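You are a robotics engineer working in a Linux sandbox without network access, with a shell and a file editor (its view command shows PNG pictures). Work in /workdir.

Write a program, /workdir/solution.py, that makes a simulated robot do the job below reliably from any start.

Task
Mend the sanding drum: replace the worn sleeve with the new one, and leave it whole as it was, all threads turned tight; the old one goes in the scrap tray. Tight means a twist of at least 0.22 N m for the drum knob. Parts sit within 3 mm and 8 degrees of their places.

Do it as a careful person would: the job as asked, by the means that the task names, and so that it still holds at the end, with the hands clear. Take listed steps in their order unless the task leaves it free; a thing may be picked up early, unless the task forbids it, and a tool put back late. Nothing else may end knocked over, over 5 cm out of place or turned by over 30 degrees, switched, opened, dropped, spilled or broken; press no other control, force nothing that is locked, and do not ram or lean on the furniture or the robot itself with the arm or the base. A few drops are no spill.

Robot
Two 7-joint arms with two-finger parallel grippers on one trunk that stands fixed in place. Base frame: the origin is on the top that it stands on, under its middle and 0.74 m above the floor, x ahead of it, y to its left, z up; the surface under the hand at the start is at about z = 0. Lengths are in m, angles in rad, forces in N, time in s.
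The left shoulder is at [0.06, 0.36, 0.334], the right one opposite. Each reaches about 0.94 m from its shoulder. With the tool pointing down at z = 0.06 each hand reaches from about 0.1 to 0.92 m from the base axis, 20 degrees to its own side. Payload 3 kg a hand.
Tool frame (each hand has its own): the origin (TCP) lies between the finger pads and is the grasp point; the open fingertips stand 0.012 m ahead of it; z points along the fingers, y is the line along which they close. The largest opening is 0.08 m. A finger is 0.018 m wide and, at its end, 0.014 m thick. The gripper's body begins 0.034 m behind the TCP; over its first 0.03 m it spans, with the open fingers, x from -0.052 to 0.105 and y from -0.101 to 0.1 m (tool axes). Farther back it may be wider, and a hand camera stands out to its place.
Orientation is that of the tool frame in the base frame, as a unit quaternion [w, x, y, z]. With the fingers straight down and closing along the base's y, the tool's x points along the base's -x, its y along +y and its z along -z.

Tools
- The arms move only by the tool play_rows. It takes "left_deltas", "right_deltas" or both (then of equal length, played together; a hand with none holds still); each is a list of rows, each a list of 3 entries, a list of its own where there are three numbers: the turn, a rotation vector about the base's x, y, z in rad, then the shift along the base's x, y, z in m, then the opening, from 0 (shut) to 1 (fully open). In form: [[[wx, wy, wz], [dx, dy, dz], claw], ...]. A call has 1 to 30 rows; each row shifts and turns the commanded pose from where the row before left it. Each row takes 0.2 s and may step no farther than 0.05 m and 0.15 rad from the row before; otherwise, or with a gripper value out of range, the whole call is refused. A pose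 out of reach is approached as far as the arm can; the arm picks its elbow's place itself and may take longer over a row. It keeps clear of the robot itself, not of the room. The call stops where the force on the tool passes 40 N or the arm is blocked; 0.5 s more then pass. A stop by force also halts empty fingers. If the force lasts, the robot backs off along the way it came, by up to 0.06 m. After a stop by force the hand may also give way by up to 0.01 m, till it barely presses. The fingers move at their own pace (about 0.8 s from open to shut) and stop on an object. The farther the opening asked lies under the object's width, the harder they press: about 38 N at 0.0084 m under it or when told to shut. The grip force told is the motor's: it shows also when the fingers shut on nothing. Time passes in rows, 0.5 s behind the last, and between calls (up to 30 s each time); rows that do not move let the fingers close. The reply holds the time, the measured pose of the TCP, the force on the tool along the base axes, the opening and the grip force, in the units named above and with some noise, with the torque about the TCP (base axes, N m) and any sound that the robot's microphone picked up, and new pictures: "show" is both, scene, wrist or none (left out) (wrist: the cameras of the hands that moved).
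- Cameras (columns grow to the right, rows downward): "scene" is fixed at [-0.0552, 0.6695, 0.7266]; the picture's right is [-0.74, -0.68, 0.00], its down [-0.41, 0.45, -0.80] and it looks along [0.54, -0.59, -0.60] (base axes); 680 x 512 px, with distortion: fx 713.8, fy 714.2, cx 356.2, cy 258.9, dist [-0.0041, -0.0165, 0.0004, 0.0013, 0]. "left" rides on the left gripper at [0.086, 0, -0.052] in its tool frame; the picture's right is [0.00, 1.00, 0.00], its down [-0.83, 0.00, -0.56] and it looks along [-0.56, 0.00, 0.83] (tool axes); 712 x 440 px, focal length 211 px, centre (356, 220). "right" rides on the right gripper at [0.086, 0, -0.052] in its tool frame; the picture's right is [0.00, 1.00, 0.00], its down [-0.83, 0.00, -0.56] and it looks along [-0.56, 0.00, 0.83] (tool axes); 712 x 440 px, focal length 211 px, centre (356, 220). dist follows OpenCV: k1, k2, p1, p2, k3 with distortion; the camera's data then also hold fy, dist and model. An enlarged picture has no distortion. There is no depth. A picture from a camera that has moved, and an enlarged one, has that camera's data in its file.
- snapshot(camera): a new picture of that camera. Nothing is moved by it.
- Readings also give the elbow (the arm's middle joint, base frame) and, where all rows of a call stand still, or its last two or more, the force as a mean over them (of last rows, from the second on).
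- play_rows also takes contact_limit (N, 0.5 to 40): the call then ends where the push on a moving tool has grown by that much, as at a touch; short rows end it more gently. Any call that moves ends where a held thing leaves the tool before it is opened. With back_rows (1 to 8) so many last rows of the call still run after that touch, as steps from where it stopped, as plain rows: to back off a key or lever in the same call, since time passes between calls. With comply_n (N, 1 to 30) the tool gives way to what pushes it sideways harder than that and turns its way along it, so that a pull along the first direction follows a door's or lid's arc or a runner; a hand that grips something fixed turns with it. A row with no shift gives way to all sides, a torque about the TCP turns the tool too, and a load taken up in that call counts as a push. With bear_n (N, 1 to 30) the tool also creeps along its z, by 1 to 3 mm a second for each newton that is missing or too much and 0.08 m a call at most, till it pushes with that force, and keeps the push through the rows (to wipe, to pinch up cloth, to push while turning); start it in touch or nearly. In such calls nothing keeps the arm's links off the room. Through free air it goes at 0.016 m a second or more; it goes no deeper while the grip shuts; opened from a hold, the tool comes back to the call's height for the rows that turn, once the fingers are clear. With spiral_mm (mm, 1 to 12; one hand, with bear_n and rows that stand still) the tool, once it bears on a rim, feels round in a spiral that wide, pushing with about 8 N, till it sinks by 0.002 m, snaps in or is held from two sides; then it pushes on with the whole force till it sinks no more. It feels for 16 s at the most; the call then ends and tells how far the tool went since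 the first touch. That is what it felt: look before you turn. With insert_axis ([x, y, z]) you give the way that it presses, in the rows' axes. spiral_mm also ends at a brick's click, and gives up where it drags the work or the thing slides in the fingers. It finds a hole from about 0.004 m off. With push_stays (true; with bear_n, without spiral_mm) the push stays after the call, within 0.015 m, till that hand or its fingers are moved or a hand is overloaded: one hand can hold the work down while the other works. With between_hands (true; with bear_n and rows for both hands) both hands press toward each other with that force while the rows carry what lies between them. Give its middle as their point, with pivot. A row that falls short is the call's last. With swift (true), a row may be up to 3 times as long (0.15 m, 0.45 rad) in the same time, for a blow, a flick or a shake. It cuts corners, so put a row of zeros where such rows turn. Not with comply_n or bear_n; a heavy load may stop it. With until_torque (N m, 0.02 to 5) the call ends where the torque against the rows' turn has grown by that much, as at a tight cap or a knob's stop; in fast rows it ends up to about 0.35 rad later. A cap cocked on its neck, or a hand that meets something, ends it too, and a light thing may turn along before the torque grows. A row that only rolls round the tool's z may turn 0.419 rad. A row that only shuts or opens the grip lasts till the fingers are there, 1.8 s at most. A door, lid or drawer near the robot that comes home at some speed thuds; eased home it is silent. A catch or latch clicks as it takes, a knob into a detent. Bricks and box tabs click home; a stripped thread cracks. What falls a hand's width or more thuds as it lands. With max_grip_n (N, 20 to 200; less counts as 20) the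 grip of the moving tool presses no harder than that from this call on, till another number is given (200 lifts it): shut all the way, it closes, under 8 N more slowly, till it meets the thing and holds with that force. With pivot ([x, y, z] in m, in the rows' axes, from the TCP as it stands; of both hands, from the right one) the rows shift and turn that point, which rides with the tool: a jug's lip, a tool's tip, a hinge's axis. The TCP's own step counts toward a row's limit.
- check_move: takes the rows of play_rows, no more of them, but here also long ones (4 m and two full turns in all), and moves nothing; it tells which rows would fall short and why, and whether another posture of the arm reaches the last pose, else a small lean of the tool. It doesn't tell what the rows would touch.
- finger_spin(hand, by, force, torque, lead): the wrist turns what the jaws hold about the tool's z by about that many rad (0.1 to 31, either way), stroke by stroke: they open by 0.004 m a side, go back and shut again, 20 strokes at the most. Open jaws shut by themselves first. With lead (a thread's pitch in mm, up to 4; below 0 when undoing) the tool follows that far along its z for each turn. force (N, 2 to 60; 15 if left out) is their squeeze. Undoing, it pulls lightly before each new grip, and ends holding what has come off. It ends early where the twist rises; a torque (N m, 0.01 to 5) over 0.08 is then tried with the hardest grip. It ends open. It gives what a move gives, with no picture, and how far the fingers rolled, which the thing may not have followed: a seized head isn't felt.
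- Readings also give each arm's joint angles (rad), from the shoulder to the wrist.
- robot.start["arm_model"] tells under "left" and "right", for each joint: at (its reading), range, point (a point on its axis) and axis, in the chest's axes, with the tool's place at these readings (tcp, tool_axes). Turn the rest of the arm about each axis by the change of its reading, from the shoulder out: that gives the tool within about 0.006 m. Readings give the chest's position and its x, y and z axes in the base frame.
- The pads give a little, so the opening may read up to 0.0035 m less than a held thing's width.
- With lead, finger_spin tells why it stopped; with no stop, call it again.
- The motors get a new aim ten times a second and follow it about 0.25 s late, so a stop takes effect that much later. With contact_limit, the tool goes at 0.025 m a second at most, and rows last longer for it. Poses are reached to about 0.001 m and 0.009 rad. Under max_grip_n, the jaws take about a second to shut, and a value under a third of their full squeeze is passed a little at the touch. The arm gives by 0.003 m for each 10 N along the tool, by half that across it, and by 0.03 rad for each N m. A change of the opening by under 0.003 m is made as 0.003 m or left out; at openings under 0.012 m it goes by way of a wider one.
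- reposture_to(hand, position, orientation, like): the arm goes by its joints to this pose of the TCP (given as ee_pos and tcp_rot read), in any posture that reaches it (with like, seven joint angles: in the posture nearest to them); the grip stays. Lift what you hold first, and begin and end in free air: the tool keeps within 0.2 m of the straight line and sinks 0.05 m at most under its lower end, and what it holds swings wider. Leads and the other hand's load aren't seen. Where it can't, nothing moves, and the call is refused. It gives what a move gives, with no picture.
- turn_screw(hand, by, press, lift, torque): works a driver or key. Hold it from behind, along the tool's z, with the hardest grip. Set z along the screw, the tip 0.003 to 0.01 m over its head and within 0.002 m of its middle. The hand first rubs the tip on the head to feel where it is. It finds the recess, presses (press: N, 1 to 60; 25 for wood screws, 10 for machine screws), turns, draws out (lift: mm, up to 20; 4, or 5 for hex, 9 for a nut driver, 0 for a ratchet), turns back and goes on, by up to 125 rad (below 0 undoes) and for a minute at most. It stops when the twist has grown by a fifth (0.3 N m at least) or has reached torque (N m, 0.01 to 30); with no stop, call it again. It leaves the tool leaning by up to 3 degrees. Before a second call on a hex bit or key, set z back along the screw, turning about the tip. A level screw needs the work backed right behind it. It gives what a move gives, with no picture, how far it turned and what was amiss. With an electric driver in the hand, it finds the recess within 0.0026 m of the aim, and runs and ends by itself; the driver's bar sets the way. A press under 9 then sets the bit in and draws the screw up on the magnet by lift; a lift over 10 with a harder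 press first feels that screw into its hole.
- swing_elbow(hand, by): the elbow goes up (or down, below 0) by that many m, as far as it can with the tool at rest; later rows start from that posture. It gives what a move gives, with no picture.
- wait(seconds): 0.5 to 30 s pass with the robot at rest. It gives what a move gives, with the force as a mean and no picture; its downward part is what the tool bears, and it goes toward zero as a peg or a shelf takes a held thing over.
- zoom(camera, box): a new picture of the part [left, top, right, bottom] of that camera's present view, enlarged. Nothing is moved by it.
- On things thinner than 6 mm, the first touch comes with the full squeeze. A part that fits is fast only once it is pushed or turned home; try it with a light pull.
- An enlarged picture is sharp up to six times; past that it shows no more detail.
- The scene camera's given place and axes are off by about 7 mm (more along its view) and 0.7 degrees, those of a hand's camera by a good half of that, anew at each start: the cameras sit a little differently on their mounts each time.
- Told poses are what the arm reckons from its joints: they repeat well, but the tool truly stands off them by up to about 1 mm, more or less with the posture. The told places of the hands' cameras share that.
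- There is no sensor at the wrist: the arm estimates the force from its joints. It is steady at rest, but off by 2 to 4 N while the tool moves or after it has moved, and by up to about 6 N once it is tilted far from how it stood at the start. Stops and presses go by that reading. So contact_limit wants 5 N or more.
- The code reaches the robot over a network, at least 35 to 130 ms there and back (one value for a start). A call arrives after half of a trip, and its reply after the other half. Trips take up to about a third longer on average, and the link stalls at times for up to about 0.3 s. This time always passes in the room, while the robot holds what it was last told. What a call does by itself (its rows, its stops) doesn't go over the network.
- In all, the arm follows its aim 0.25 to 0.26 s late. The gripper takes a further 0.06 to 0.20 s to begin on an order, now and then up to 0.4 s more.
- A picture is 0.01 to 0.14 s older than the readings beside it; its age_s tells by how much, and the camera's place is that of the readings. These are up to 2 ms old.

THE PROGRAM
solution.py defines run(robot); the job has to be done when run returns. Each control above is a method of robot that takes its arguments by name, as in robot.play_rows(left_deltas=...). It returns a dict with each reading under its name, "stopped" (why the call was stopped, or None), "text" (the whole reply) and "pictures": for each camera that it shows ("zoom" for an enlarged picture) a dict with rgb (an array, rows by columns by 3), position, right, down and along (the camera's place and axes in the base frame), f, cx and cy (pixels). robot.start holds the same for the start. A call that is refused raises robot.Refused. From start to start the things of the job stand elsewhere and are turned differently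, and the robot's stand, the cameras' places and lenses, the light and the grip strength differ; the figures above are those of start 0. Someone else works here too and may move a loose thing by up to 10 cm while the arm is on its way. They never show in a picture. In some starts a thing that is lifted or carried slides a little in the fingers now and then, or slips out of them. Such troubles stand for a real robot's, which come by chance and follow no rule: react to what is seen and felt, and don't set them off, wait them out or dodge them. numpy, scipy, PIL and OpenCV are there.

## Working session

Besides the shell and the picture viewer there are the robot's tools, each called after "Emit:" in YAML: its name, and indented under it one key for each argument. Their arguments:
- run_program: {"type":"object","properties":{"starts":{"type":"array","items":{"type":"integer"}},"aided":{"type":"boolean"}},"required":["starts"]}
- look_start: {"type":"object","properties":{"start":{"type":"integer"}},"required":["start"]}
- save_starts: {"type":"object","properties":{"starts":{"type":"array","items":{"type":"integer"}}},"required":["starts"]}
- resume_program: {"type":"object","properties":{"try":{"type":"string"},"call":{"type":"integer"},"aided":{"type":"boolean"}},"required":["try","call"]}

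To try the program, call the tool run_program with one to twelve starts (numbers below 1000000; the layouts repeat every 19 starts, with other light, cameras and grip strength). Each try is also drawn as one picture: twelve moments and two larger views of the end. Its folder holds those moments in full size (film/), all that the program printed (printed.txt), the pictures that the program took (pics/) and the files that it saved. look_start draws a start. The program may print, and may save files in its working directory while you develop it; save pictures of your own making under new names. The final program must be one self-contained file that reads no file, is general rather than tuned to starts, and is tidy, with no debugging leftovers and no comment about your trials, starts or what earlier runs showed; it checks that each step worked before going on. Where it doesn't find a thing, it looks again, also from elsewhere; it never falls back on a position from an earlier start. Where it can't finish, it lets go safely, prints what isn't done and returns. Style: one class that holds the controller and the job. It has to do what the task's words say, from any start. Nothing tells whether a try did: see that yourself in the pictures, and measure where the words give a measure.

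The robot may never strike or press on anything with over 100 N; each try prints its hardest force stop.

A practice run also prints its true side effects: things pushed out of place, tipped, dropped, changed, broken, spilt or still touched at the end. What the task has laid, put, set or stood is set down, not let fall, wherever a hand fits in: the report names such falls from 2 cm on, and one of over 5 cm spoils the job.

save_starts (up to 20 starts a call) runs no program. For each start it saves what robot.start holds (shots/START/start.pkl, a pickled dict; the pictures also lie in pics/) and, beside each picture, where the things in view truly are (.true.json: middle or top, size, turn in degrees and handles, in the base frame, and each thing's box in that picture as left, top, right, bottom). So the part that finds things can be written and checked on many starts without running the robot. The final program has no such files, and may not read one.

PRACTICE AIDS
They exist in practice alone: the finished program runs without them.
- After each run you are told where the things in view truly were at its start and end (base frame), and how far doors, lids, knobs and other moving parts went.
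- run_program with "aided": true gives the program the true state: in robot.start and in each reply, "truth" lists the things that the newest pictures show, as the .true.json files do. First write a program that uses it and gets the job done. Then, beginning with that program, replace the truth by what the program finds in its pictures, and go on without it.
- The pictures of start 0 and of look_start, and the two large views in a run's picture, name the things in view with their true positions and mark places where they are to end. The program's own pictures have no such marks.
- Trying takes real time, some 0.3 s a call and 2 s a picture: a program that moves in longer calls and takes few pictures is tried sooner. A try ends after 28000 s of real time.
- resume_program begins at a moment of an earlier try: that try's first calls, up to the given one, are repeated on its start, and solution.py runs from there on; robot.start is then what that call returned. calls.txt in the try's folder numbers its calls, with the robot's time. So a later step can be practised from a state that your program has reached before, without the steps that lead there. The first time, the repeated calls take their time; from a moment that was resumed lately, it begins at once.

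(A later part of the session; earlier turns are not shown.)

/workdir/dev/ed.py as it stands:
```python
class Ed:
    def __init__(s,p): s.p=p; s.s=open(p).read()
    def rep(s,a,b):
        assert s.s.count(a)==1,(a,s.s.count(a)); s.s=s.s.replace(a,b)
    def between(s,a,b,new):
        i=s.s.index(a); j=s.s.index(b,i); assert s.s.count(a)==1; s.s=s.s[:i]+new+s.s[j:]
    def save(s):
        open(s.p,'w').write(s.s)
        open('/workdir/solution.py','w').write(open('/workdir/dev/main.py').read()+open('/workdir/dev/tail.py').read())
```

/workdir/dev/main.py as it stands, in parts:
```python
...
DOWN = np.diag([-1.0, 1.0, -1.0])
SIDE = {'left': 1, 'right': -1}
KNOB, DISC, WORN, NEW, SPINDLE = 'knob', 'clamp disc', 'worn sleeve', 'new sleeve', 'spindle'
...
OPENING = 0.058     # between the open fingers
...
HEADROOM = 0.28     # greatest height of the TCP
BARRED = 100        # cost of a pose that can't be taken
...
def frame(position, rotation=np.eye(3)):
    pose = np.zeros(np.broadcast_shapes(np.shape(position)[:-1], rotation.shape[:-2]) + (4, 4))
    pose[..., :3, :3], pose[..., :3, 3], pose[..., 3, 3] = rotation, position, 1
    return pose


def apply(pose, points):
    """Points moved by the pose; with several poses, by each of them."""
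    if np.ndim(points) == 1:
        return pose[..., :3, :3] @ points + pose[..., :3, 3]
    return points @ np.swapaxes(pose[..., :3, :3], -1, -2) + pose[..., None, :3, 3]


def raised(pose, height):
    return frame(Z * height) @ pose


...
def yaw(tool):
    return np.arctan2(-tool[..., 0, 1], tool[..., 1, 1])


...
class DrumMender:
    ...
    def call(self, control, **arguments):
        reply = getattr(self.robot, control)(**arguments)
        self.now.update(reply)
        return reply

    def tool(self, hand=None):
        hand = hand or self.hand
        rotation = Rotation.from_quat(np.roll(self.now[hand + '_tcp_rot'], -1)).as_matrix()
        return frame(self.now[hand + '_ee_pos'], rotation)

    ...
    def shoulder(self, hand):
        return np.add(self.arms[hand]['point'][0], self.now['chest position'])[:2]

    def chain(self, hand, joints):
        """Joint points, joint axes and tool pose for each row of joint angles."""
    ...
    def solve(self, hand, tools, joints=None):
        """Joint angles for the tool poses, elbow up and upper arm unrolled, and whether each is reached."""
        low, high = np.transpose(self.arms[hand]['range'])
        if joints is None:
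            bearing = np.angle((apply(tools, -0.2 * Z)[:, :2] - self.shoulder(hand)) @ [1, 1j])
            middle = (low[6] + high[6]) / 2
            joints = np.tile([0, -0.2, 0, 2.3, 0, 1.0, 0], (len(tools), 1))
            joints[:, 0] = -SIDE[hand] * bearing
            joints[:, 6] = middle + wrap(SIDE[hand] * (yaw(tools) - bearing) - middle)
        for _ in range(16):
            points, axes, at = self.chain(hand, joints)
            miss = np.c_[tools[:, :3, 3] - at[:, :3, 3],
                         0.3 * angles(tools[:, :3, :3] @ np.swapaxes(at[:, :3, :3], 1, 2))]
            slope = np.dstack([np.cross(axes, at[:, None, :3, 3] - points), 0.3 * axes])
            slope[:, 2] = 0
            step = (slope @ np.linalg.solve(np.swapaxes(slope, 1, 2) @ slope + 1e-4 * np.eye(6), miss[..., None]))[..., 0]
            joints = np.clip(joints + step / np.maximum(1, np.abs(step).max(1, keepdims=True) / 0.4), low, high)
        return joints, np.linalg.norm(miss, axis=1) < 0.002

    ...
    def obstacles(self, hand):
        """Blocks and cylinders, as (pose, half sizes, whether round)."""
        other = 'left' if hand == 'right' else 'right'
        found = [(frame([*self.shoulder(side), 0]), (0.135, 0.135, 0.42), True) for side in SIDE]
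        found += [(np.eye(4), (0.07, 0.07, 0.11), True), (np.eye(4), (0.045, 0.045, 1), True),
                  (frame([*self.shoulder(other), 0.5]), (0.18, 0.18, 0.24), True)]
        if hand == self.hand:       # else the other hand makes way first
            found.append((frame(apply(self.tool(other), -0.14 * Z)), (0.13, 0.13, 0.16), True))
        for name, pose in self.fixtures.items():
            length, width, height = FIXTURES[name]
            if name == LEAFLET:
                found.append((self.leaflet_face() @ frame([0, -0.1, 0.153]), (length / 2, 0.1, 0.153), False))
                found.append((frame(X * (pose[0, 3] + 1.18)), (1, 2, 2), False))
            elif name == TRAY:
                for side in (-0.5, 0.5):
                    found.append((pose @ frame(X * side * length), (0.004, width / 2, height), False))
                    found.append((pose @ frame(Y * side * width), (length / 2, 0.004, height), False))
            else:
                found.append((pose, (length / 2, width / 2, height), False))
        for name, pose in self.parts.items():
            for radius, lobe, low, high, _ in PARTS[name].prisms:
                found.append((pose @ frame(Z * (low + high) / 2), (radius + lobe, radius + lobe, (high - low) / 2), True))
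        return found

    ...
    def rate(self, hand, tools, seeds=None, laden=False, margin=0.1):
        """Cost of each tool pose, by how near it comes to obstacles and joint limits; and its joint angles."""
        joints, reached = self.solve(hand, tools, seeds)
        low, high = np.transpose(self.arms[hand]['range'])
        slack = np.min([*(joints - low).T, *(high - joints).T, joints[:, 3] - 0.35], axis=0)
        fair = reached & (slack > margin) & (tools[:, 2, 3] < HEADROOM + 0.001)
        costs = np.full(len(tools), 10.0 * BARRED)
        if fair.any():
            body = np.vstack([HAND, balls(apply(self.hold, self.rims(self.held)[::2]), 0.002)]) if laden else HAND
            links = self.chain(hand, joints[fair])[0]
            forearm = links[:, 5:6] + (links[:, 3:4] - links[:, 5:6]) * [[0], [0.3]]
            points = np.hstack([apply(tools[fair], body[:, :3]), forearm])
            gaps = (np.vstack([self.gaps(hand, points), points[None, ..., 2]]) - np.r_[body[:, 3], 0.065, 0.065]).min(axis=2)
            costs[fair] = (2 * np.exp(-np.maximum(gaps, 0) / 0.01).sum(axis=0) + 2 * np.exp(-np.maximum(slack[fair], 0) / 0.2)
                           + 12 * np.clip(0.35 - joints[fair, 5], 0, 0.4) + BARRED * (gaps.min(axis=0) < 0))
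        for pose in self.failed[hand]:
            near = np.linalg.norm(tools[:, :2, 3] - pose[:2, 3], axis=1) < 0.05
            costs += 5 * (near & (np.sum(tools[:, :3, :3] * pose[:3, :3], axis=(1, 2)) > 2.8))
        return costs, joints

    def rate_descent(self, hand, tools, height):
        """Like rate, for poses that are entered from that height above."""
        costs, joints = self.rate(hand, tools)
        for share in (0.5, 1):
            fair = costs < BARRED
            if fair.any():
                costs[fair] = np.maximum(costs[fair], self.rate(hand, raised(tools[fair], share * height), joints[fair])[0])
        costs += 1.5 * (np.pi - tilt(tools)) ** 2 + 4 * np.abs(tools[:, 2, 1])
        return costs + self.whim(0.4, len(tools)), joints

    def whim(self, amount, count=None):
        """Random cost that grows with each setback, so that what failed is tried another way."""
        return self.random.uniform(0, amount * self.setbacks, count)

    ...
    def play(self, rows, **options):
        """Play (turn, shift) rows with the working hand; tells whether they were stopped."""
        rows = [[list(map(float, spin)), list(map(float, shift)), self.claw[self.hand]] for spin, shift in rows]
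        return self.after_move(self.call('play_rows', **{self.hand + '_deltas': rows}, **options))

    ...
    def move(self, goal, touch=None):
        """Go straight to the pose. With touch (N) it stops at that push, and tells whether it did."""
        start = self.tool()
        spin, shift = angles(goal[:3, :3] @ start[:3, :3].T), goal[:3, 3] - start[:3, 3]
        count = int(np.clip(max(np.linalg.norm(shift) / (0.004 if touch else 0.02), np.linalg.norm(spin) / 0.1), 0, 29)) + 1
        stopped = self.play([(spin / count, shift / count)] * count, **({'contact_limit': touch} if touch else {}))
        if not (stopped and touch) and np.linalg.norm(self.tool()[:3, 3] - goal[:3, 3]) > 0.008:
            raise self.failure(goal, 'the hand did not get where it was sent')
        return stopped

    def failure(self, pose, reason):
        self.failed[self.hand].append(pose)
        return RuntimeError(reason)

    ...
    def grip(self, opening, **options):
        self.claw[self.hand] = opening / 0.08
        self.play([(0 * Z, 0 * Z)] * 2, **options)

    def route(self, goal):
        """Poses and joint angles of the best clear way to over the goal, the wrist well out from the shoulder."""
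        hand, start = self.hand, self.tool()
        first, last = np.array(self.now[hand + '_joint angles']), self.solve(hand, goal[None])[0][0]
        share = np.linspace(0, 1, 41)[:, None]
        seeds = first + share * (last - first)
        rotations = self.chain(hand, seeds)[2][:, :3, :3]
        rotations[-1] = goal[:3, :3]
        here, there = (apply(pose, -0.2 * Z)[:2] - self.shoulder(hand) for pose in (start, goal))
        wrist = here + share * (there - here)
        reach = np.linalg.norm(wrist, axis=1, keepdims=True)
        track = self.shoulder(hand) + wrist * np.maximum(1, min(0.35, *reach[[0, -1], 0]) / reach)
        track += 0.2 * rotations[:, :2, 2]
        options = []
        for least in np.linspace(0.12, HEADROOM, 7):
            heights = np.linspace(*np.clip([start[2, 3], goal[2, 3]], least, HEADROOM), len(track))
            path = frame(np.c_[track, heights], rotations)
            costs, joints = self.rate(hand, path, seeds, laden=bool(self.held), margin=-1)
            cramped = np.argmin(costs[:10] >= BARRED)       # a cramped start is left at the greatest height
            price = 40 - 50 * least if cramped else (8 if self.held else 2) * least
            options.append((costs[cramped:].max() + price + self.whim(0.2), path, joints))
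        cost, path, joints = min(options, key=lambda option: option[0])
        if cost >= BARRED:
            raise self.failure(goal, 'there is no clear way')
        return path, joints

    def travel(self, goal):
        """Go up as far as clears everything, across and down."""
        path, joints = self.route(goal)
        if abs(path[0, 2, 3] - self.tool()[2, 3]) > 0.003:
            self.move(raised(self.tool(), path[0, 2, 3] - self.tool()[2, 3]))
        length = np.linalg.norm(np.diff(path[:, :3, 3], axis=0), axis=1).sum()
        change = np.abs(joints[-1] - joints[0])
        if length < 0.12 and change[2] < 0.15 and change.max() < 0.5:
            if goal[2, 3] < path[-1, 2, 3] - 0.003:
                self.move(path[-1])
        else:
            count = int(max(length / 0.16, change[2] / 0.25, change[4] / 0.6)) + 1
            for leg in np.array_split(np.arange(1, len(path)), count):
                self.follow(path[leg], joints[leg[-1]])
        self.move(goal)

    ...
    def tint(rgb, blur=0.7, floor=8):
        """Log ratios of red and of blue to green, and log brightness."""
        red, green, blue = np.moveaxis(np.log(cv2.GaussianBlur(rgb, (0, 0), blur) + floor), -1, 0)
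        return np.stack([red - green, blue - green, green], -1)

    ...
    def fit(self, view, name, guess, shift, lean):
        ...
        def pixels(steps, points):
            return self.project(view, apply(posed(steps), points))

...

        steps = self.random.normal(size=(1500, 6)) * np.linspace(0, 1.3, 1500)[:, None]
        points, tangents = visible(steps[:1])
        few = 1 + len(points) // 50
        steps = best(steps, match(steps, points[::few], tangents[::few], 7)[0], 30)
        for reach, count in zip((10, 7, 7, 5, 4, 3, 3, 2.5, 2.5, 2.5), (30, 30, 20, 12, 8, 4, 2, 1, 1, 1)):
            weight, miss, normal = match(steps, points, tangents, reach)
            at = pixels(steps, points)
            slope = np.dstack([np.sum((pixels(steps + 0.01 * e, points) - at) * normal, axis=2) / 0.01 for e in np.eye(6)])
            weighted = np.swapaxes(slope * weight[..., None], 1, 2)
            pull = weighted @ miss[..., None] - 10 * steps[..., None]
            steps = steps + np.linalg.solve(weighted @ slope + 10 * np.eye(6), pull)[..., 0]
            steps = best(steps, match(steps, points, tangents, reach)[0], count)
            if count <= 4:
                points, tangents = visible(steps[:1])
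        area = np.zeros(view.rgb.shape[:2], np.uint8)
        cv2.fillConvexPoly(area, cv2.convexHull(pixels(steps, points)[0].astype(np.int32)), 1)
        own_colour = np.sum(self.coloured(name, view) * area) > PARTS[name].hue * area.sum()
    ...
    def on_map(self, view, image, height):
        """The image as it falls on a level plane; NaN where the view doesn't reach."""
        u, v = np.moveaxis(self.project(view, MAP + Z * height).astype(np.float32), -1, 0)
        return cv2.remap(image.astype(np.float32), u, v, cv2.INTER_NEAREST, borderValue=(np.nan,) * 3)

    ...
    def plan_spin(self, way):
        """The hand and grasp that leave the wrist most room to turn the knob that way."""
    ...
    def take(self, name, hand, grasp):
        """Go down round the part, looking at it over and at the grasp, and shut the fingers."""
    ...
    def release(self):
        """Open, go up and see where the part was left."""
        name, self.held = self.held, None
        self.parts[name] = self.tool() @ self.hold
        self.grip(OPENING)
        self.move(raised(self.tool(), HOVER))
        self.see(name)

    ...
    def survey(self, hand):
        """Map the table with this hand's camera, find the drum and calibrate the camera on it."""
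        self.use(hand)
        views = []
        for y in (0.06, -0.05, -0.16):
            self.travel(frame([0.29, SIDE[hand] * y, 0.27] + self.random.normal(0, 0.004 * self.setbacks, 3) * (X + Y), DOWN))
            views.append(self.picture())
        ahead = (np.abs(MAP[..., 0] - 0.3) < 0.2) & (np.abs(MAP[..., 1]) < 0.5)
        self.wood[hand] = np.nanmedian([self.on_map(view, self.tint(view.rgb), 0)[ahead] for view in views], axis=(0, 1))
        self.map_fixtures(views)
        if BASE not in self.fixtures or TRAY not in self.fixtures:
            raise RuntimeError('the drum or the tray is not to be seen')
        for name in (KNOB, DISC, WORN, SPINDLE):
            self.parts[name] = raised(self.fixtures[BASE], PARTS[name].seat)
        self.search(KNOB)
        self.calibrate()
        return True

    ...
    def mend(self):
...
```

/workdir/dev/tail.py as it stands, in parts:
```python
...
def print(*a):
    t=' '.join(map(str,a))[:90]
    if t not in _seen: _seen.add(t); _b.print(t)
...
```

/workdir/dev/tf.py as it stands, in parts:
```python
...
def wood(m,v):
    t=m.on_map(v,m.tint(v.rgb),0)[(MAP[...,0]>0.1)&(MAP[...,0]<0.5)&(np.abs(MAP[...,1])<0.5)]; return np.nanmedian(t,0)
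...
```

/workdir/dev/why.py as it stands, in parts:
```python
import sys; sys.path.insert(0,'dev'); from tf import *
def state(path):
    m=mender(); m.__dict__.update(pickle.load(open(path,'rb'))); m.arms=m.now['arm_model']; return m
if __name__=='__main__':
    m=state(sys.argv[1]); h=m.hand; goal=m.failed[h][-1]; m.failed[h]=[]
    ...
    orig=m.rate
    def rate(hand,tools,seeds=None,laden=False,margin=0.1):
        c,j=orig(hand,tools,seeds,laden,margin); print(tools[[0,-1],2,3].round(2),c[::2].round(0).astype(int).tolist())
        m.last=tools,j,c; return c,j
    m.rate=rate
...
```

```bash
cd /workdir; cat > /tmp/e.py <<'EOF'
import sys; sys.path.insert(0,'dev')
from ed import Ed
e=Ed('dev/main.py')
e.between("    def route(self, goal):","    def travel(self, goal):",'''    def sweep(self, goal, share):
        """Level track, tool orientations and joint angles toward the goal, the wrist well out from the shoulder."""
        hand = self.hand
        first, last = np.array(self.now[hand + '_joint angles']), self.solve(hand, goal[None])[0][0]
        joints = first + share * (last - first)
        rotations = self.chain(hand, joints)[2][:, :3, :3]
        rotations[-1] = goal[:3, :3]
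        here, there = (apply(pose, -0.2 * Z)[:2] - self.shoulder(hand) for pose in (self.tool(), goal))
        wrist = here + share * (there - here)
        reach = np.linalg.norm(wrist, axis=1, keepdims=True)
        wrist *= np.maximum(1, min(0.35, *reach[[0, -1], 0]) / reach)
        return self.shoulder(hand) + wrist + 0.2 * rotations[:, :2, 2], rotations, joints

    def route(self, goal):
        """Poses and joint angles of the best clear way to over the goal, bowed out or in if need be."""
        share = np.linspace(0, 1, 41)[:, None]
        track, rotations, seeds = self.sweep(goal, share)
        for bow in (0, 0.05, -0.05, 0.1):
            options = []
            for least in np.linspace(0.12, HEADROOM, 7):
                heights = np.linspace(*np.clip([self.tool()[2, 3], goal[2, 3]], least, HEADROOM), len(track))
                path = frame(np.c_[track, heights] + X * bow * np.sin(np.pi * share), rotations)
                costs, joints = self.rate(self.hand, path, seeds, laden=bool(self.held), margin=-1)
                cramped = np.argmin(costs[:10] >= BARRED)       # a cramped start is left at the greatest height
                price = 40 - 50 * least if cramped else (8 if self.held else 2) * least
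                options.append((costs[cramped:].max() + price + self.whim(0.2), path, joints))
            cost, path, joints = min(options, key=lambda option: option[0])
            if cost < BARRED:
                return path, joints
        raise self.failure(goal, 'there is no clear way')

''')
e.rep("""            step = (slope @ np.linalg.solve(np.swapaxes(slope, 1, 2) @ slope + 1e-4 * np.eye(6), miss[..., None]))[..., 0]
""","""            damped = np.swapaxes(slope, 1, 2) @ slope + 1e-4 * np.eye(6)
            step = (slope @ np.linalg.solve(damped, miss[..., None]))[..., 0]
""")
e.rep("""                found.append((pose @ frame(Z * (low + high) / 2), (radius + lobe, radius + lobe, (high - low) / 2), True))
""","""                half = (radius + lobe, radius + lobe, (high - low) / 2)
                found.append((pose @ frame(Z * (low + high) / 2), half, True))
""")
e.rep("""            gaps = (np.vstack([self.gaps(hand, points), points[None, ..., 2]]) - np.r_[body[:, 3], 0.065, 0.065]).min(axis=2)
            costs[fair] = (2 * np.exp(-np.maximum(gaps, 0) / 0.01).sum(axis=0) + 2 * np.exp(-np.maximum(slack[fair], 0) / 0.2)
                           + 12 * np.clip(0.35 - joints[fair, 5], 0, 0.4) + BARRED * (gaps.min(axis=0) < 0))
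""","""            gaps = np.vstack([self.gaps(hand, points), points[None, ..., 2]]) - np.r_[body[:, 3], 0.065, 0.065]
            gaps = gaps.min(axis=2)
            nearness = np.exp(-np.maximum(gaps, 0) / 0.01).sum(axis=0) + np.exp(-np.maximum(slack[fair], 0) / 0.2)
            costs[fair] = 2 * nearness + 12 * np.clip(0.35 - joints[fair, 5], 0, 0.4) + BARRED * (gaps.min(axis=0) < 0)
""")
e.rep("""                costs[fair] = np.maximum(costs[fair], self.rate(hand, raised(tools[fair], share * height), joints[fair])[0])
""","""                higher = self.rate(hand, raised(tools[fair], share * height), joints[fair])[0]
                costs[fair] = np.maximum(costs[fair], higher)
""")
e.rep("""        count = int(np.clip(max(np.linalg.norm(shift) / (0.004 if touch else 0.02), np.linalg.norm(spin) / 0.1), 0, 29)) + 1
""","""        count = int(max(np.linalg.norm(shift) / (0.004 if touch else 0.02), np.linalg.norm(spin) / 0.1))
        count = min(count + 1, 30)
""")
e.rep("""            slope = np.dstack([np.sum((pixels(steps + 0.01 * e, points) - at) * normal, axis=2) / 0.01 for e in np.eye(6)])
""","""            slope = np.dstack([np.sum((pixels(steps + nudge, points) - at) * normal, axis=2) / 0.01
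                               for nudge in 0.01 * np.eye(6)])
""")
e.rep("""            self.travel(frame([0.29, SIDE[hand] * y, 0.27] + self.random.normal(0, 0.004 * self.setbacks, 3) * (X + Y), DOWN))
""","""            stray = self.random.normal(0, 0.004 * self.setbacks, 3) * (X + Y)
            self.travel(frame([0.29, SIDE[hand] * y, 0.27] + stray, DOWN))
""")
e.rep("""        self.wood[hand] = np.nanmedian([self.on_map(view, self.tint(view.rgb), 0)[ahead] for view in views], axis=(0, 1))
""","""        tints = np.vstack([self.on_map(view, self.tint(view.rgb), 0)[ahead] for view in views])
        self.wood[hand] = np.nanmedian(tints, axis=0)
""")
e.save()
EOF
python3 /tmp/e.py; awk 'length>120{print FILENAME": "FNR": "length}' dev/main.py; python3 dev/why.py runs/022_start6/state0.pkl | tail -4; python3 dev/why.py runs/022_start4/state0.pkl | tail -4; cp dev/main.py solution.py
```

```text
[0.25 0.25] [0, 0, 0, 0, 0, 0, 0, 0, 0, 0, 0, 0, 0, 0, 0, 0, 0, 0, 0, 0, 0]
[0.28 0.28] [0, 0, 0, 0, 0, 0, 0, 0, 0, 0, 0, 0, 0, 0, 0, 0, 0, 0, 0, 0, 1]
40 [ 0.382 -0.361  0.28 ] -0.03 [ 1.15  1.03  0.    0.6  -0.    1.52  1.12]
gap 0.035 obst 4 [ 0.06 -0.36  0.5 ] (0.18, 0.18, 0.24) ball [ 0.105  0.    -0.034  0.002]
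[0.25 0.25] [0, 0, 0, 0, 0, 0, 0, 0, 0, 0, 0, 0, 0, 0, 0, 0, 0, 0, 0, 0, 1]
[0.28 0.28] [0, 0, 0, 0, 0, 0, 0, 0, 0, 0, 0, 0, 0, 0, 0, 0, 0, 0, 0, 0, 1]
40 [0.189 0.122 0.28 ] 2.47 [ 1.31 -0.08  0.    2.31 -0.    0.92 -1.17]
gap 0.015 obst 4 [0.06 0.36 0.5 ] (0.18, 0.18, 0.24) ball [-0.052 -0.1   -0.034  0.002]
```

Emit:
run_program:
  starts: [2001,2002,2003]

```text
start 2001: the program ran to its end; ended at 889 s after 420 calls; force stops 0; side effects: none; picture: runs/028_start2001/film.png
truly, at the start (base frame, m): sanding drum middle [0.273, -0.043, 0.075], turned -135.0 degrees; new sleeve middle [0.483, 0.251, 0.021], turned 98.0 degrees; clamp disc middle [0.273, -0.043, 0.132], turned -135.0 degrees; drum knob middle [0.273, -0.043, 0.154], turned -135.0 degrees; worn sleeve middle [0.273, -0.043, 0.09], turned -135.0 degrees; scrap tray top [0.354, -0.359, 0.004], turned 84.0 degrees; leaflet middle [0.6, -0.195, 0.133], turned -87.0 degrees; scrap tray middle [0.354, -0.359, 0.018], turned -96.0 degrees; spares board middle [0.344, 0.209, 0.012], turned -82.0 degrees
truly, at the end (base frame, m): sanding drum middle [0.272, -0.042, 0.075], turned -135.0 degrees; new sleeve middle [0.272, -0.043, 0.09], turned 175.0 degrees; drum knob middle [0.272, -0.042, 0.154], turned 66.0 degrees; worn sleeve middle [0.351, -0.36, 0.042], turned -165.0 degrees; scrap tray top [0.354, -0.359, 0.004], turned 84.0 degrees; scrap tray middle [0.354, -0.359, 0.018], turned -96.0 degrees
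Setback: the clamp disc slipped out of the fingers
The drum is mended.

start 2002: the program ran to its end; ended at 790 s after 359 calls; force stops 0; side effects: none; picture: runs/028_start2002/film.png
truly, at the start (base frame, m): sanding drum middle [0.274, 0.001, 0.075], turned -114.0 degrees; new sleeve middle [0.314, 0.285, 0.047], turned -149.0 degrees; clamp disc middle [0.274, 0.001, 0.132], turned -114.0 degrees; drum knob middle [0.274, 0.001, 0.154], turned -114.0 degrees; worn sleeve middle [0.274, 0.001, 0.09], turned -114.0 degrees; scrap tray top [0.266, -0.315, 0.004], turned 85.0 degrees; leaflet middle [0.535, -0.032, 0.133], turned -90.0 degrees; scrap tray middle [0.266, -0.315, 0.018], turned -95.0 degrees; spares board middle [0.253, 0.264, 0.012], turned -92.0 degrees
truly, at the end (base frame, m): sanding drum middle [0.275, -0.003, 0.075], turned -114.0 degrees; new sleeve middle [0.274, -0.003, 0.09], turned -87.0 degrees; clamp disc middle [0.275, -0.002, 0.132], turned -152.0 degrees; drum knob middle [0.275, -0.003, 0.154], turned 85.0 degrees; worn sleeve middle [0.268, -0.316, 0.042], turned -79.0 degrees; scrap tray top [0.266, -0.315, 0.004], turned 85.0 degrees; scrap tray middle [0.266, -0.315, 0.018], turned -95.0 degrees
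The drum is mended.

start 2003: the program ran to its end; ended at 782 s after 340 calls; force stops 0; side effects: none; picture: runs/028_start2003/film.png
truly, at the start (base frame, m): sanding drum middle [0.336, -0.022, 0.075], turned -111.0 degrees; new sleeve middle [0.399, 0.264, 0.047], turned -118.0 degrees; clamp disc middle [0.336, -0.022, 0.132], turned -111.0 degrees; drum knob middle [0.336, -0.022, 0.154], turned -111.0 degrees; worn sleeve middle [0.336, -0.022, 0.09], turned -111.0 degrees; scrap tray top [0.34, -0.226, 0.004], turned 106.0 degrees; spares board middle [0.413, 0.268, 0.012], turned -107.0 degrees; scrap tray middle [0.34, -0.226, 0.018], turned -74.0 degrees; leaflet middle [0.651, 0.067, 0.133], turned -92.0 degrees
truly, at the end (base frame, m): sanding drum middle [0.335, -0.021, 0.075], turned -112.0 degrees; new sleeve middle [0.335, -0.021, 0.09], turned 47.0 degrees; clamp disc middle [0.335, -0.02, 0.132], turned -106.0 degrees; drum knob middle [0.335, -0.021, 0.154], turned -25.0 degrees; worn sleeve middle [0.337, -0.225, 0.042], turned -54.0 degrees; scrap tray top [0.34, -0.227, 0.004], turned 106.0 degrees
The drum is mended.
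```

View /workdir/runs/028_start2001/film.png

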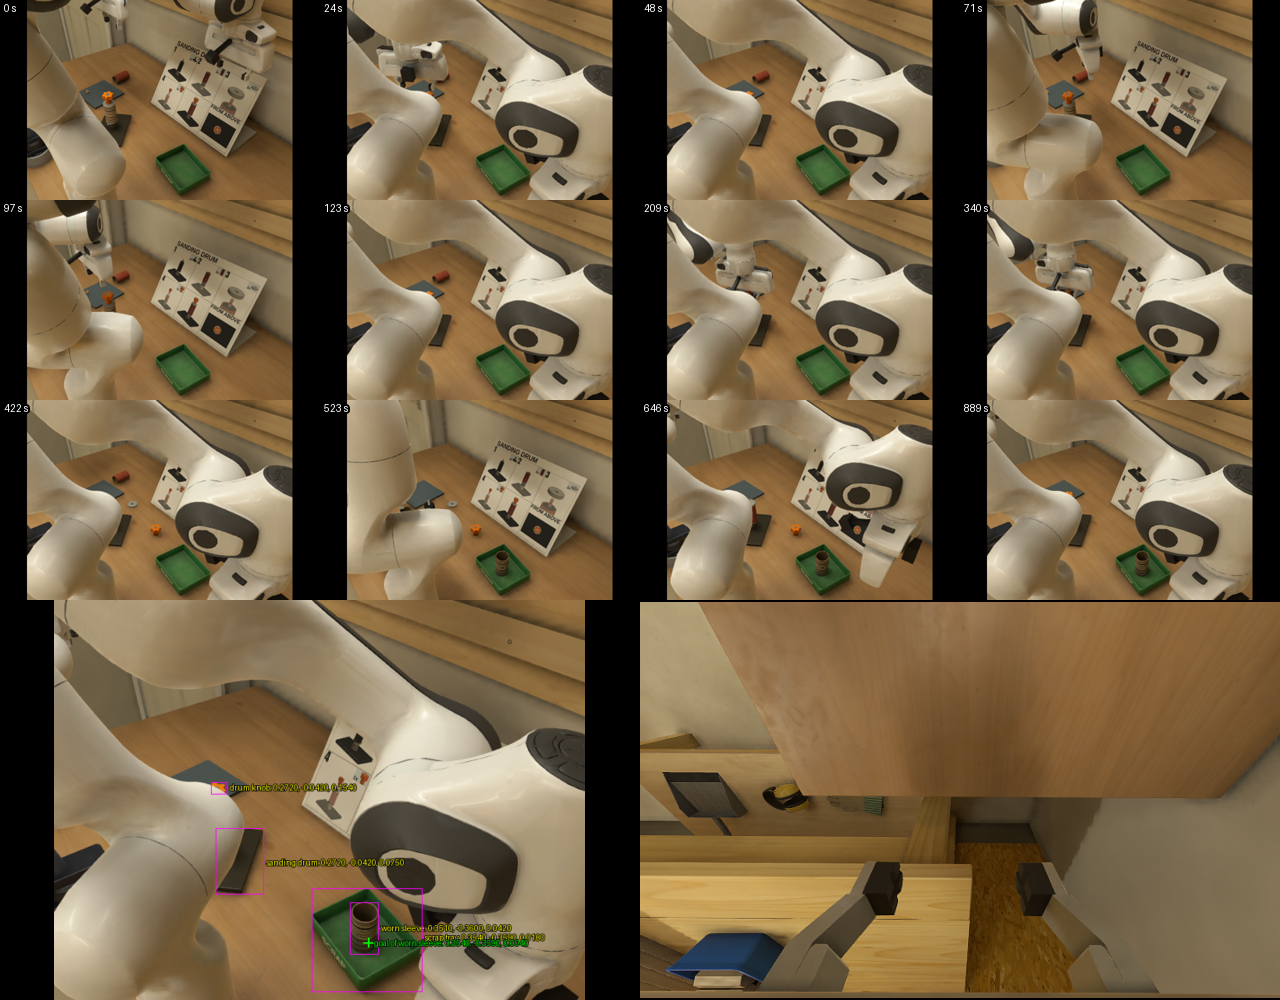

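```bash
cd /workdir; cp dev/main.py dev/main_v1_ok.py; ls runs/028_start2001/pics | tail -8; ls runs/028_start2001/pics | wc -l; ls start0/pics
```

```text
435_zoom.json
435_zoom.png
446_zoom.json
446_zoom.png
451_left.json
451_left.png
453_zoom.json
453_zoom.png
172
000_left.json
000_left.png
000_right.json
000_right.png
000_scene.json
000_scene.png
```

```bash
cd /workdir; python3 - <<'EOF'
import cv2,numpy as np,glob
fs=sorted(glob.glob('runs/028_start2001/pics/*_zoom.png'))
ims=[cv2.resize(cv2.imread(f),(420,420)) for f in (fs[-4],fs[-2],fs[-1])]
a=cv2.imread('runs/028_start2001/pics/000_scene.png')
cv2.imwrite('/tmp/v.png',np.hstack(ims))
EOF
```

```text
(no output)
```

View /tmp/v.png

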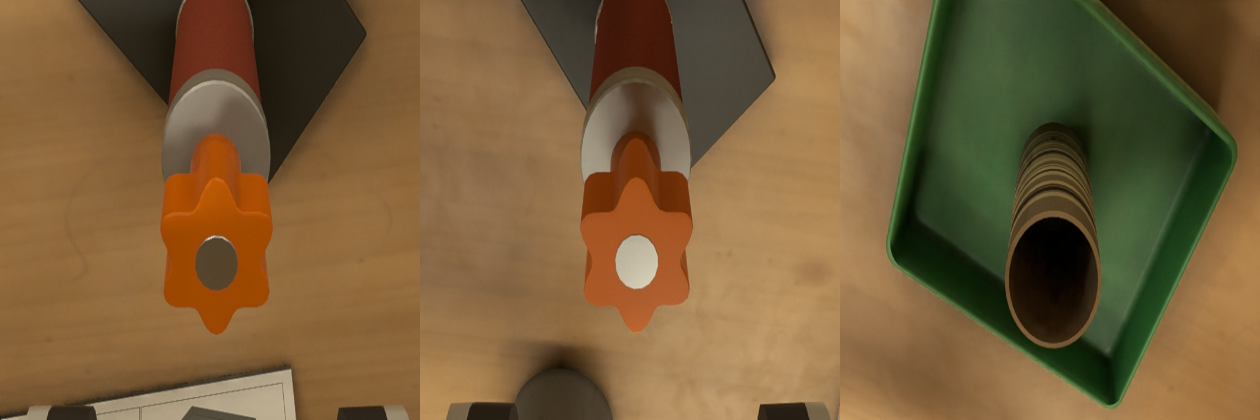

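```bash
cd /workdir; grep -n "finger_spin" runs/022_start6/calls.txt | tail -2; cat > solution.py <<'EOF'
import numpy as np
def show(tag, r):
    ts={t['name']:t for t in r.get('truth',[]) or []}
    print(tag, r.get('left_grip_width'), r.get('left_wrist_torque')[2], [(ts[n].get('yaw')) for n in ('sanding drum','drum knob') if n in ts])
def run(robot):
    Z=[[0,0,0],[0,0,0],0.0]
    r=robot.play_rows(left_deltas=[Z]*3, max_grip_n=200)
    r=robot.play_rows(left_deltas=[Z]*12, show='wrist'); show('grip', r)
    for k in range(9):
        r=robot.play_rows(left_deltas=[[[0,0,0.012],[0,0,0.0],0.0]]+[Z]*12, show='wrist'); show('back', r)
EOF
```

```text
374:374 744.5 s finger_spin
388:388 847.4 s finger_spin
```

Emit:
resume_program:
  try: "022_start6"
  call: 388
  aided: true

```text
start 6: the program ran to its end; ended at 716 s after 11 calls; force stops 0; side effects: none; picture: runs/029_start6/film.png
truly, at the start (base frame, m): sanding drum middle [0.273, -0.043, 0.075], turned -135.0 degrees; new sleeve middle [0.483, 0.25, 0.021], turned 98.0 degrees; clamp disc middle [0.273, -0.043, 0.132], turned -135.0 degrees; drum knob middle [0.273, -0.043, 0.154], turned -135.0 degrees; worn sleeve middle [0.273, -0.043, 0.09], turned -135.0 degrees; scrap tray top [0.354, -0.359, 0.004], turned 84.0 degrees; leaflet middle [0.6, -0.196, 0.133], turned -87.0 degrees; scrap tray middle [0.354, -0.359, 0.018], turned -96.0 degrees; spares board middle [0.344, 0.208, 0.012], turned -82.0 degrees
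truly, at the end (base frame, m): sanding drum middle [0.273, -0.043, 0.075], turned -135.0 degrees; new sleeve middle [0.273, -0.043, 0.09], turned -136.0 degrees; clamp disc middle [0.506, -0.256, 0.019], turned 80.0 degrees; drum knob middle [0.249, -0.096, 0.03], turned -61.0 degrees; worn sleeve middle [0.353, -0.36, 0.042], turned 21.0 degrees; scrap tray top [0.354, -0.36, 0.004], turned 84.0 degrees; spares board middle [0.344, 0.208, 0.012], turned -82.0 degrees; leaflet middle [0.6, -0.196, 0.133], turned -87.0 degrees; scrap tray middle [0.354, -0.36, 0.018], turned -96.0 degrees
grip 0.0 0.09 [-135.0, -61.0]
back 0.0 0.2 [-135.0, -61.0]
back 0.0 0.24 [-135.0, -61.0]
back 0.0 0.22 [-135.0, -61.0]
back 0.0 0.22 [-135.0, -61.0]
back 0.0 0.19 [-135.0, -61.0]
back 0.0 0.2 [-135.0, -61.0]
back 0.0 0.16 [-135.0, -61.0]
back 0.0 0.07 [-135.0, -61.0]
back 0.0 0.09 [-135.0, -61.0]
```

```bash
cd /workdir; cat dev/main.py dev/tail.py > solution.py; cat >> solution.py <<'EOF'
class Tw(Dev):
    def ky(s):
        s.call('snapshot',camera=s.hand); return s.truth['drum knob']['yaw'],s.truth['sanding drum']['yaw']
    def spin_knob(s,way):
        a=s.ky(); r=super().spin_knob(way); print('spin',way,a,s.ky(),r[:50]); return r
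    def check_scrap(s):
        s.take(KNOB,*s.plan_spin(1)); print('start',s.ky())
        for tq in (0.1,0.22,0.3,0.4):
            y0=yaw(s.tool()); st=s.play([(-Z*0.006,0*Z)]*30,until_torque=tq); y1=yaw(s.tool())
            print('fwd',tq,st,round(float(y1-y0),3),s.now[s.hand+'_wrist_torque'][2],s.ky())
            s.grip(OPENING); s.grip(0)
        for tq in (0.1,0.22,0.3,0.4):
            y0=yaw(s.tool()); st=s.play([(Z*0.006,0*Z)]*30,until_torque=tq); y1=yaw(s.tool())
            print('back',tq,st,round(float(y1-y0),3),s.now[s.hand+'_wrist_torque'][2],s.ky())
            s.grip(OPENING); s.grip(0)
        s.release(); return True
def run(robot):
    Tw(robot).mend()
EOF
```

```text
(no output)
```

Emit:
run_program:
  starts: [1,3]
  aided: true

```text
start 1: the program ran to its end; ended at 832 s after 414 calls; force stops 0; side effects: none; picture: runs/030_start1/film.png
truly, at the start (base frame, m): sanding drum middle [0.311, -0.015, 0.075], turned -76.0 degrees; new sleeve middle [0.333, 0.236, 0.047], turned 69.0 degrees; clamp disc middle [0.311, -0.015, 0.132], turned -76.0 degrees; drum knob middle [0.311, -0.015, 0.154], turned -76.0 degrees; worn sleeve middle [0.311, -0.015, 0.09], turned -76.0 degrees; scrap tray top [0.299, -0.303, 0.004], turned 73.0 degrees; leaflet middle [0.541, 0.077, 0.133], turned -99.0 degrees; scrap tray middle [0.299, -0.303, 0.018], turned -107.0 degrees
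truly, at the end (base frame, m): sanding drum middle [0.311, -0.016, 0.075], turned -75.0 degrees; new sleeve middle [0.311, -0.016, 0.09], turned 83.0 degrees; clamp disc middle [0.311, -0.017, 0.132], turned 118.0 degrees; drum knob middle [0.311, -0.016, 0.154], turned 51.0 degrees; worn sleeve middle [0.308, -0.281, 0.042], turned 104.0 degrees; scrap tray top [0.3, -0.303, 0.004], turned 73.0 degrees; scrap tray middle [0.3, -0.303, 0.018], turned -107.0 degrees
spin -1 (-76.0, -76.0) (-175.0, -76.0) 
spin -1 (-175.0, -76.0) (55.0, -76.0) 
spin -1 (55.0, -76.0) (-55.0, -76.0) it has come off its thread and is still held
spin 1 (128.0, -76.0) (77.0, -76.0) 
spin 1 (77.0, -76.0) (50.0, -76.0) the twist at the wrist rose to the torque asked fo
start (50.0, -75.0)
fwd 0.1 True 0.0 -0.11 (50.0, -75.0)
fwd 0.22 True -0.006 -0.06 (49.0, -75.0)
fwd 0.3 True -0.004 -0.1 (49.0, -75.0)
fwd 0.4 True -0.028 0.22 (48.0, -75.0)
back 0.1 True 0.002 -0.03 (48.0, -75.0)
back 0.22 True 0.008 -0.01 (48.0, -75.0)
back 0.3 True 0.006 -0.05 (49.0, -75.0)
back 0.4 True 0.032 -0.06 (50.0, -75.0)
The drum is mended.

start 3: the program ran to its end; ended at 836 s after 394 calls; force stops 1, the hardest at 40 N; side effects: none; picture: runs/030_start3/film.png
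truly, at the start (base frame, m): sanding drum middle [0.33, 0.022, 0.075], turned -111.0 degrees; new sleeve middle [0.293, 0.261, 0.047], turned -169.0 degrees; clamp disc middle [0.33, 0.022, 0.132], turned -111.0 degrees; drum knob middle [0.33, 0.022, 0.154], turned -111.0 degrees; worn sleeve middle [0.33, 0.022, 0.09], turned -111.0 degrees; scrap tray top [0.343, -0.244, 0.004], turned 88.0 degrees; scrap tray middle [0.343, -0.244, 0.018], turned -92.0 degrees; leaflet middle [0.563, 0.036, 0.133], turned -84.0 degrees
truly, at the end (base frame, m): sanding drum middle [0.329, 0.018, 0.075], turned -111.0 degrees; new sleeve middle [0.329, 0.018, 0.09], turned 65.0 degrees; clamp disc middle [0.329, 0.018, 0.132], turned -95.0 degrees; drum knob middle [0.329, 0.018, 0.154], turned -108.0 degrees; worn sleeve middle [0.344, -0.245, 0.042], turned -76.0 degrees; scrap tray top [0.343, -0.245, 0.004], turned 88.0 degrees
spin -1 (-111.0, -111.0) (119.0, -111.0) 
spin -1 (119.0, -111.0) (-1.0, -111.0) 
spin -1 (-1.0, -111.0) (59.0, -111.0) it has come off its thread and is still held
Setback: the knob did not come to rest on the table
Setback: the hand did not get where it was sent
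spin 1 (-45.0, -111.0) (-105.0, -111.0) 
spin 1 (-105.0, -111.0) (-117.0, -111.0) the twist at the wrist rose to the torque asked f
start (-117.0, -111.0)
fwd 0.1 True 0.0 0.08 (-117.0, -111.0)
fwd 0.22 True -0.006 0.02 (-117.0, -111.0)
fwd 0.3 True -0.01 0.04 (-118.0, -111.0)
fwd 0.4 True -0.016 0.02 (-119.0, -111.0)
back 0.1 True 0.002 0.12 (-119.0, -111.0)
back 0.22 True 0.008 0.18 (-118.0, -111.0)
back 0.3 True 0.012 0.15 (-118.0, -111.0)
back 0.4 False 0.166 -0.11 (-108.0, -111.0)
The drum is mended.
```

```bash
cd /workdir; n=$(grep -n SETBACK runs/030_start3/log.txt | head -1 | cut -d: -f1); sed -n "$((n-14)),$((n+32))p" runs/030_start3/log.txt | cut -c1-250
```

```text
317   c play_r r {'max_grip_n': 200} [0.3297, 0.0206, 0.173] w 0.0362 F [2.9, 3.5, 0.9] q [0.87, 0.03, 0.08, 2.51, -0.0, 0.61, 0.97] 
318   c play_r r {'contact_limit': 6} [0.3293, 0.0197, 0.173] w 0.0362 F [0.2, -1.8, 0.7] q [0.87, 0.02, 0.08, 2.51, -0.0, 0.61, 0.97] ['stopped in row 2 (right hand): the force on the tool changed by as much as was asked; the commanded pose now l']
341   c finger r {'by': -31} [0.3293, 0.0198, 0.1795] w 0.0362 F [2.0, -0.5, 0.4] q [0.66, 0.01, 0.29, 2.5, -0.01, 0.63, -3.21] ['fingers rolled: -7.33', 'strokes: 3', 'stopped: it has come off its thread and is still held']
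343   c play_r r  [0.3289, 0.0199, 0.2267] w 0.0362 F [1.1, -0.2, 0.4] q [0.67, -0.09, 0.29, 2.47, 0.04, 0.76, -3.24] 
345   c repost r  [0.386, 0.0116, 0.2266] w 0.0362 F [0.9, -0.2, -0.4] q [0.59, -0.01, 0.26, 2.38, 0.04, 0.77, -2.65] 
347   c repost r  [0.4506, -0.0068, 0.2265] w 0.0362 F [1.3, -0.8, 0.3] q [0.71, 0.08, 0.03, 2.27, -0.0, 0.8, -2.02] 
349   c play_r r  [0.4501, -0.0063, 0.0615] w 0.0362 F [3.0, 1.0, 1.3] q [0.69, 0.44, 0.04, 2.29, -0.04, 0.42, -1.98] 
349 sight 30 knob held 1 0.78  ([0.451, -0.0073, 0.0504], 0.4) d [ 1.2 -1.3  0.9] err [ 1.5  0.8 -0.4] truetilt 0
350   c play_r r  [0.4495, -0.0039, 0.0598] w 0.0362 F [0.3, -0.1, 2.0] q [0.7, 0.44, 0.04, 2.28, -0.04, 0.43, -1.97] 
351   c play_r r  [0.4493, -0.0051, 0.0594] w 0.0362 F [0.7, 2.1, 2.4] q [0.7, 0.44, 0.04, 2.28, -0.05, 0.43, -1.97] 
351   settled [0.2 0.1 0.2] [-3.  2.  0.] False
351 LOWER knob table [ 0.4502 -0.0062  0.0483] hold [ 1.2  0.5 11.1] [-0.    0.01 -1.  ]
352   c play_r r {'contact_limit': 6} [0.4494, -0.005, 0.0584] w 0.0362 F [0.9, 0.4, -0.3] q [0.7, 0.44, 0.04, 2.28, -0.05, 0.43, -1.97] ['stopped in row 2 (right hand): the force on the tool changed by as much as was asked; the commanded pose now l'
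352 lowered short 28.8
352 SETBACK RuntimeError('the knob did not come to rest on the table') 0
354   c play_r r  [0.449, -0.0054, 0.1208] w 0.0362 F [0.6, 0.4, -0.5] q [0.67, 0.29, 0.07, 2.3, -0.03, 0.56, -1.98] 
355   c play_r r  [0.4485, -0.0058, 0.1199] w 0.0362 F [0.7, 2.5, 1.4] q [0.6, 0.29, 0.14, 2.31, -0.08, 0.55, -2.34] 
357   c play_r r  [0.4488, -0.0043, 0.0608] w 0.0362 F [-0.4, 0.3, 2.7] q [0.62, 0.44, 0.1, 2.29, -0.15, 0.42, -2.29] 
357 sight 31 knob held 1 0.75  ([0.4503, -0.0054, 0.0496], 1.2) d [ 0.1 -0.4 -0.1] err [ 1.3  0.4 -0.6] truetilt 1
358   c play_r r  [0.4486, -0.0053, 0.0595] w 0.0362 F [-0.5, 0.2, 3.8] q [0.6, 0.44, 0.12, 2.29, -0.13, 0.42, -2.32] 
358   settled [-0.1  0.3  0.2] [-2.  6. -4.] False
358 LOWER knob table [ 0.4499 -0.0063  0.0483] hold [ 1.4  1.  11.2] [-0.01  0.   -1.  ]
360   c play_r r {'contact_limit': 6} [0.4493, -0.0054, 0.0438] w 0.0362 F [0.7, 2.4, 0.3] q [0.62, 0.48, 0.1, 2.28, -0.1, 0.39, -2.34] ['stopped in row 6 (right hand): the force on the tool changed by as much as was asked; the commanded pose now l']
360 lowered short 14.1
361   c play_r r  [0.4486, -0.0056, 0.0444] w 0.0582 F [0.3, 2.2, 1.2] q [0.63, 0.48, 0.1, 2.27, -0.1, 0.41, -2.34] 
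362   c play_r r  [0.4491, -0.006, 0.1042] w 0.0582 F [2.2, -0.2, -0.6] q [0.59, 0.33, 0.14, 2.3, -0.07, 0.53, -2.36] 
362 sight 32 knob  1 0.83  ([0.45, -0.0067, 0.0192], 1.1) d [ -0.6  -0.3 -13.4] err [ 1.   0.7 -0.2] truetilt 0
362 STEP bring ('clamp disc', 'table') real 159
362 TAKE clamp disc right [0.33  0.02  0.141] lean 0.0 yaw 0.17
365   c play_r r  [0.4487, -0.0057, 0.104] w 0.0582 F [2.0, -0.2, -0.6] q [0.59, 0.33, 0.14, 2.3, -0.07, 0.53, -2.36] 
367   c play_r r  [0.4484, -0.0055, 0.1996] w 0.0582 F [2.0, 0.2, 0.1] q [0.56, 0.13, 0.18, 2.28, -0.02, 0.75, -2.4] 
372   c repost r  [0.3297, 0.02, 0.2014] w 0.0582 F [2.7, 1.1, 0.8] q [0.71, -0.04, 0.24, 2.49, 0.02, 0.69, 0.77] 
372   c play_r r  [0.33, 0.021, 0.2012] w 0.0582 F [2.4, 1.0, -0.2] q [0.71, -0.04, 0.24, 2.49, 0.02, 0.69, 0.77] 
372 sight 33 clamp disc  1 0.82  ([0.3291, 0.019, 0.1328], 0.3) d [-1.  -1.4  0.8] err [ 0.1 -1.  -0.8] truetilt 0
374   c play_r r  [0.3295, 0.0192, 0.2013] w 0.0582 F [2.5, 1.3, 1.3] q [0.71, -0.04, 0.24, 2.49, 0.02, 0.69, 0.76] 
377   c play_r r {'contact_limit': 7} [0.3295, 0.0184, 0.1405] w 0.0582 F [0.5, 0.7, 2.0] q [0.71, 0.11, 0.24, 2.52, -0.05, 0.52, 0.81] 
378   c play_r r {'contact_limit': 7} [0.3291, 0.0194, 0.1425] w 0.0582 F [0.1, 0.2, 1.8] q [0.71, 0.1, 0.24, 2.52, -0.06, 0.52, 0.83] 
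378   settled [-0.1  0.4 -0.5] [ 3. -8.  0.] False
378 sight 34 clamp disc  1 0.78  ([0.3297, 0.0189, 0.1321], 1.1) d [ 0.6 -0.1 -0.7] err [-0.5 -1.2 -0.1] truetilt 0
379   c play_r r {'contact_limit': 7} [0.3292, 0.0191, 0.1409] w 0.0582 F [-0.6, 0.3, 1.0] q [0.71, 0.11, 0.24, 2.52, -0.05, 0.52, 0.81] 
379   settled [0.5 0.3 0.4] [-0.  2.  2.] False
381   c play_r r {'max_grip_n': 200} [0.3296, 0.0191, 0.1411] w 0.0429 F [0.9, 1.3, 0.2] q [0.71, 0.11, 0.24, 2.52, -0.05, 0.52, 0.81] 
382   c play_r r  [0.3291, 0.0188, 0.2002] w 0.0429 F [-0.1, 1.1, -0.1] q [0.7, -0.04, 0.25, 2.5, 0.02, 0.69, 0.77] 
385   c repost r  [0.3844, 0.0853, 0.2] w 0.0429 F [1.6, 0.9, 0.7] q [0.79, 0.19, 0.15, 2.2, 0.01, 0.75, -0.32] 
387   c repost r  [0.4498, 0.1437, 0.1996] w 0.0429 F [1.6, 0.4, 0.9] q [0.88, 0.41, 0.03, 1.86, -0.02, 0.88, -1.42] 
389   c play_r r  [0.4512, 0.1447, 0.0638] w 0.0429 F [1.1, 0.7, 1.3] q [0.87, 0.66, 0.04, 1.86, -0.05, 0.62, -1.41] ['stops so far: 1, the hardest at 40 N', 'stopped in row 8 (right hand): the force on the tool passed its limit at 40 N (the readings
389 SETBACK RuntimeError('the hand did not get where it was sent') 1
```

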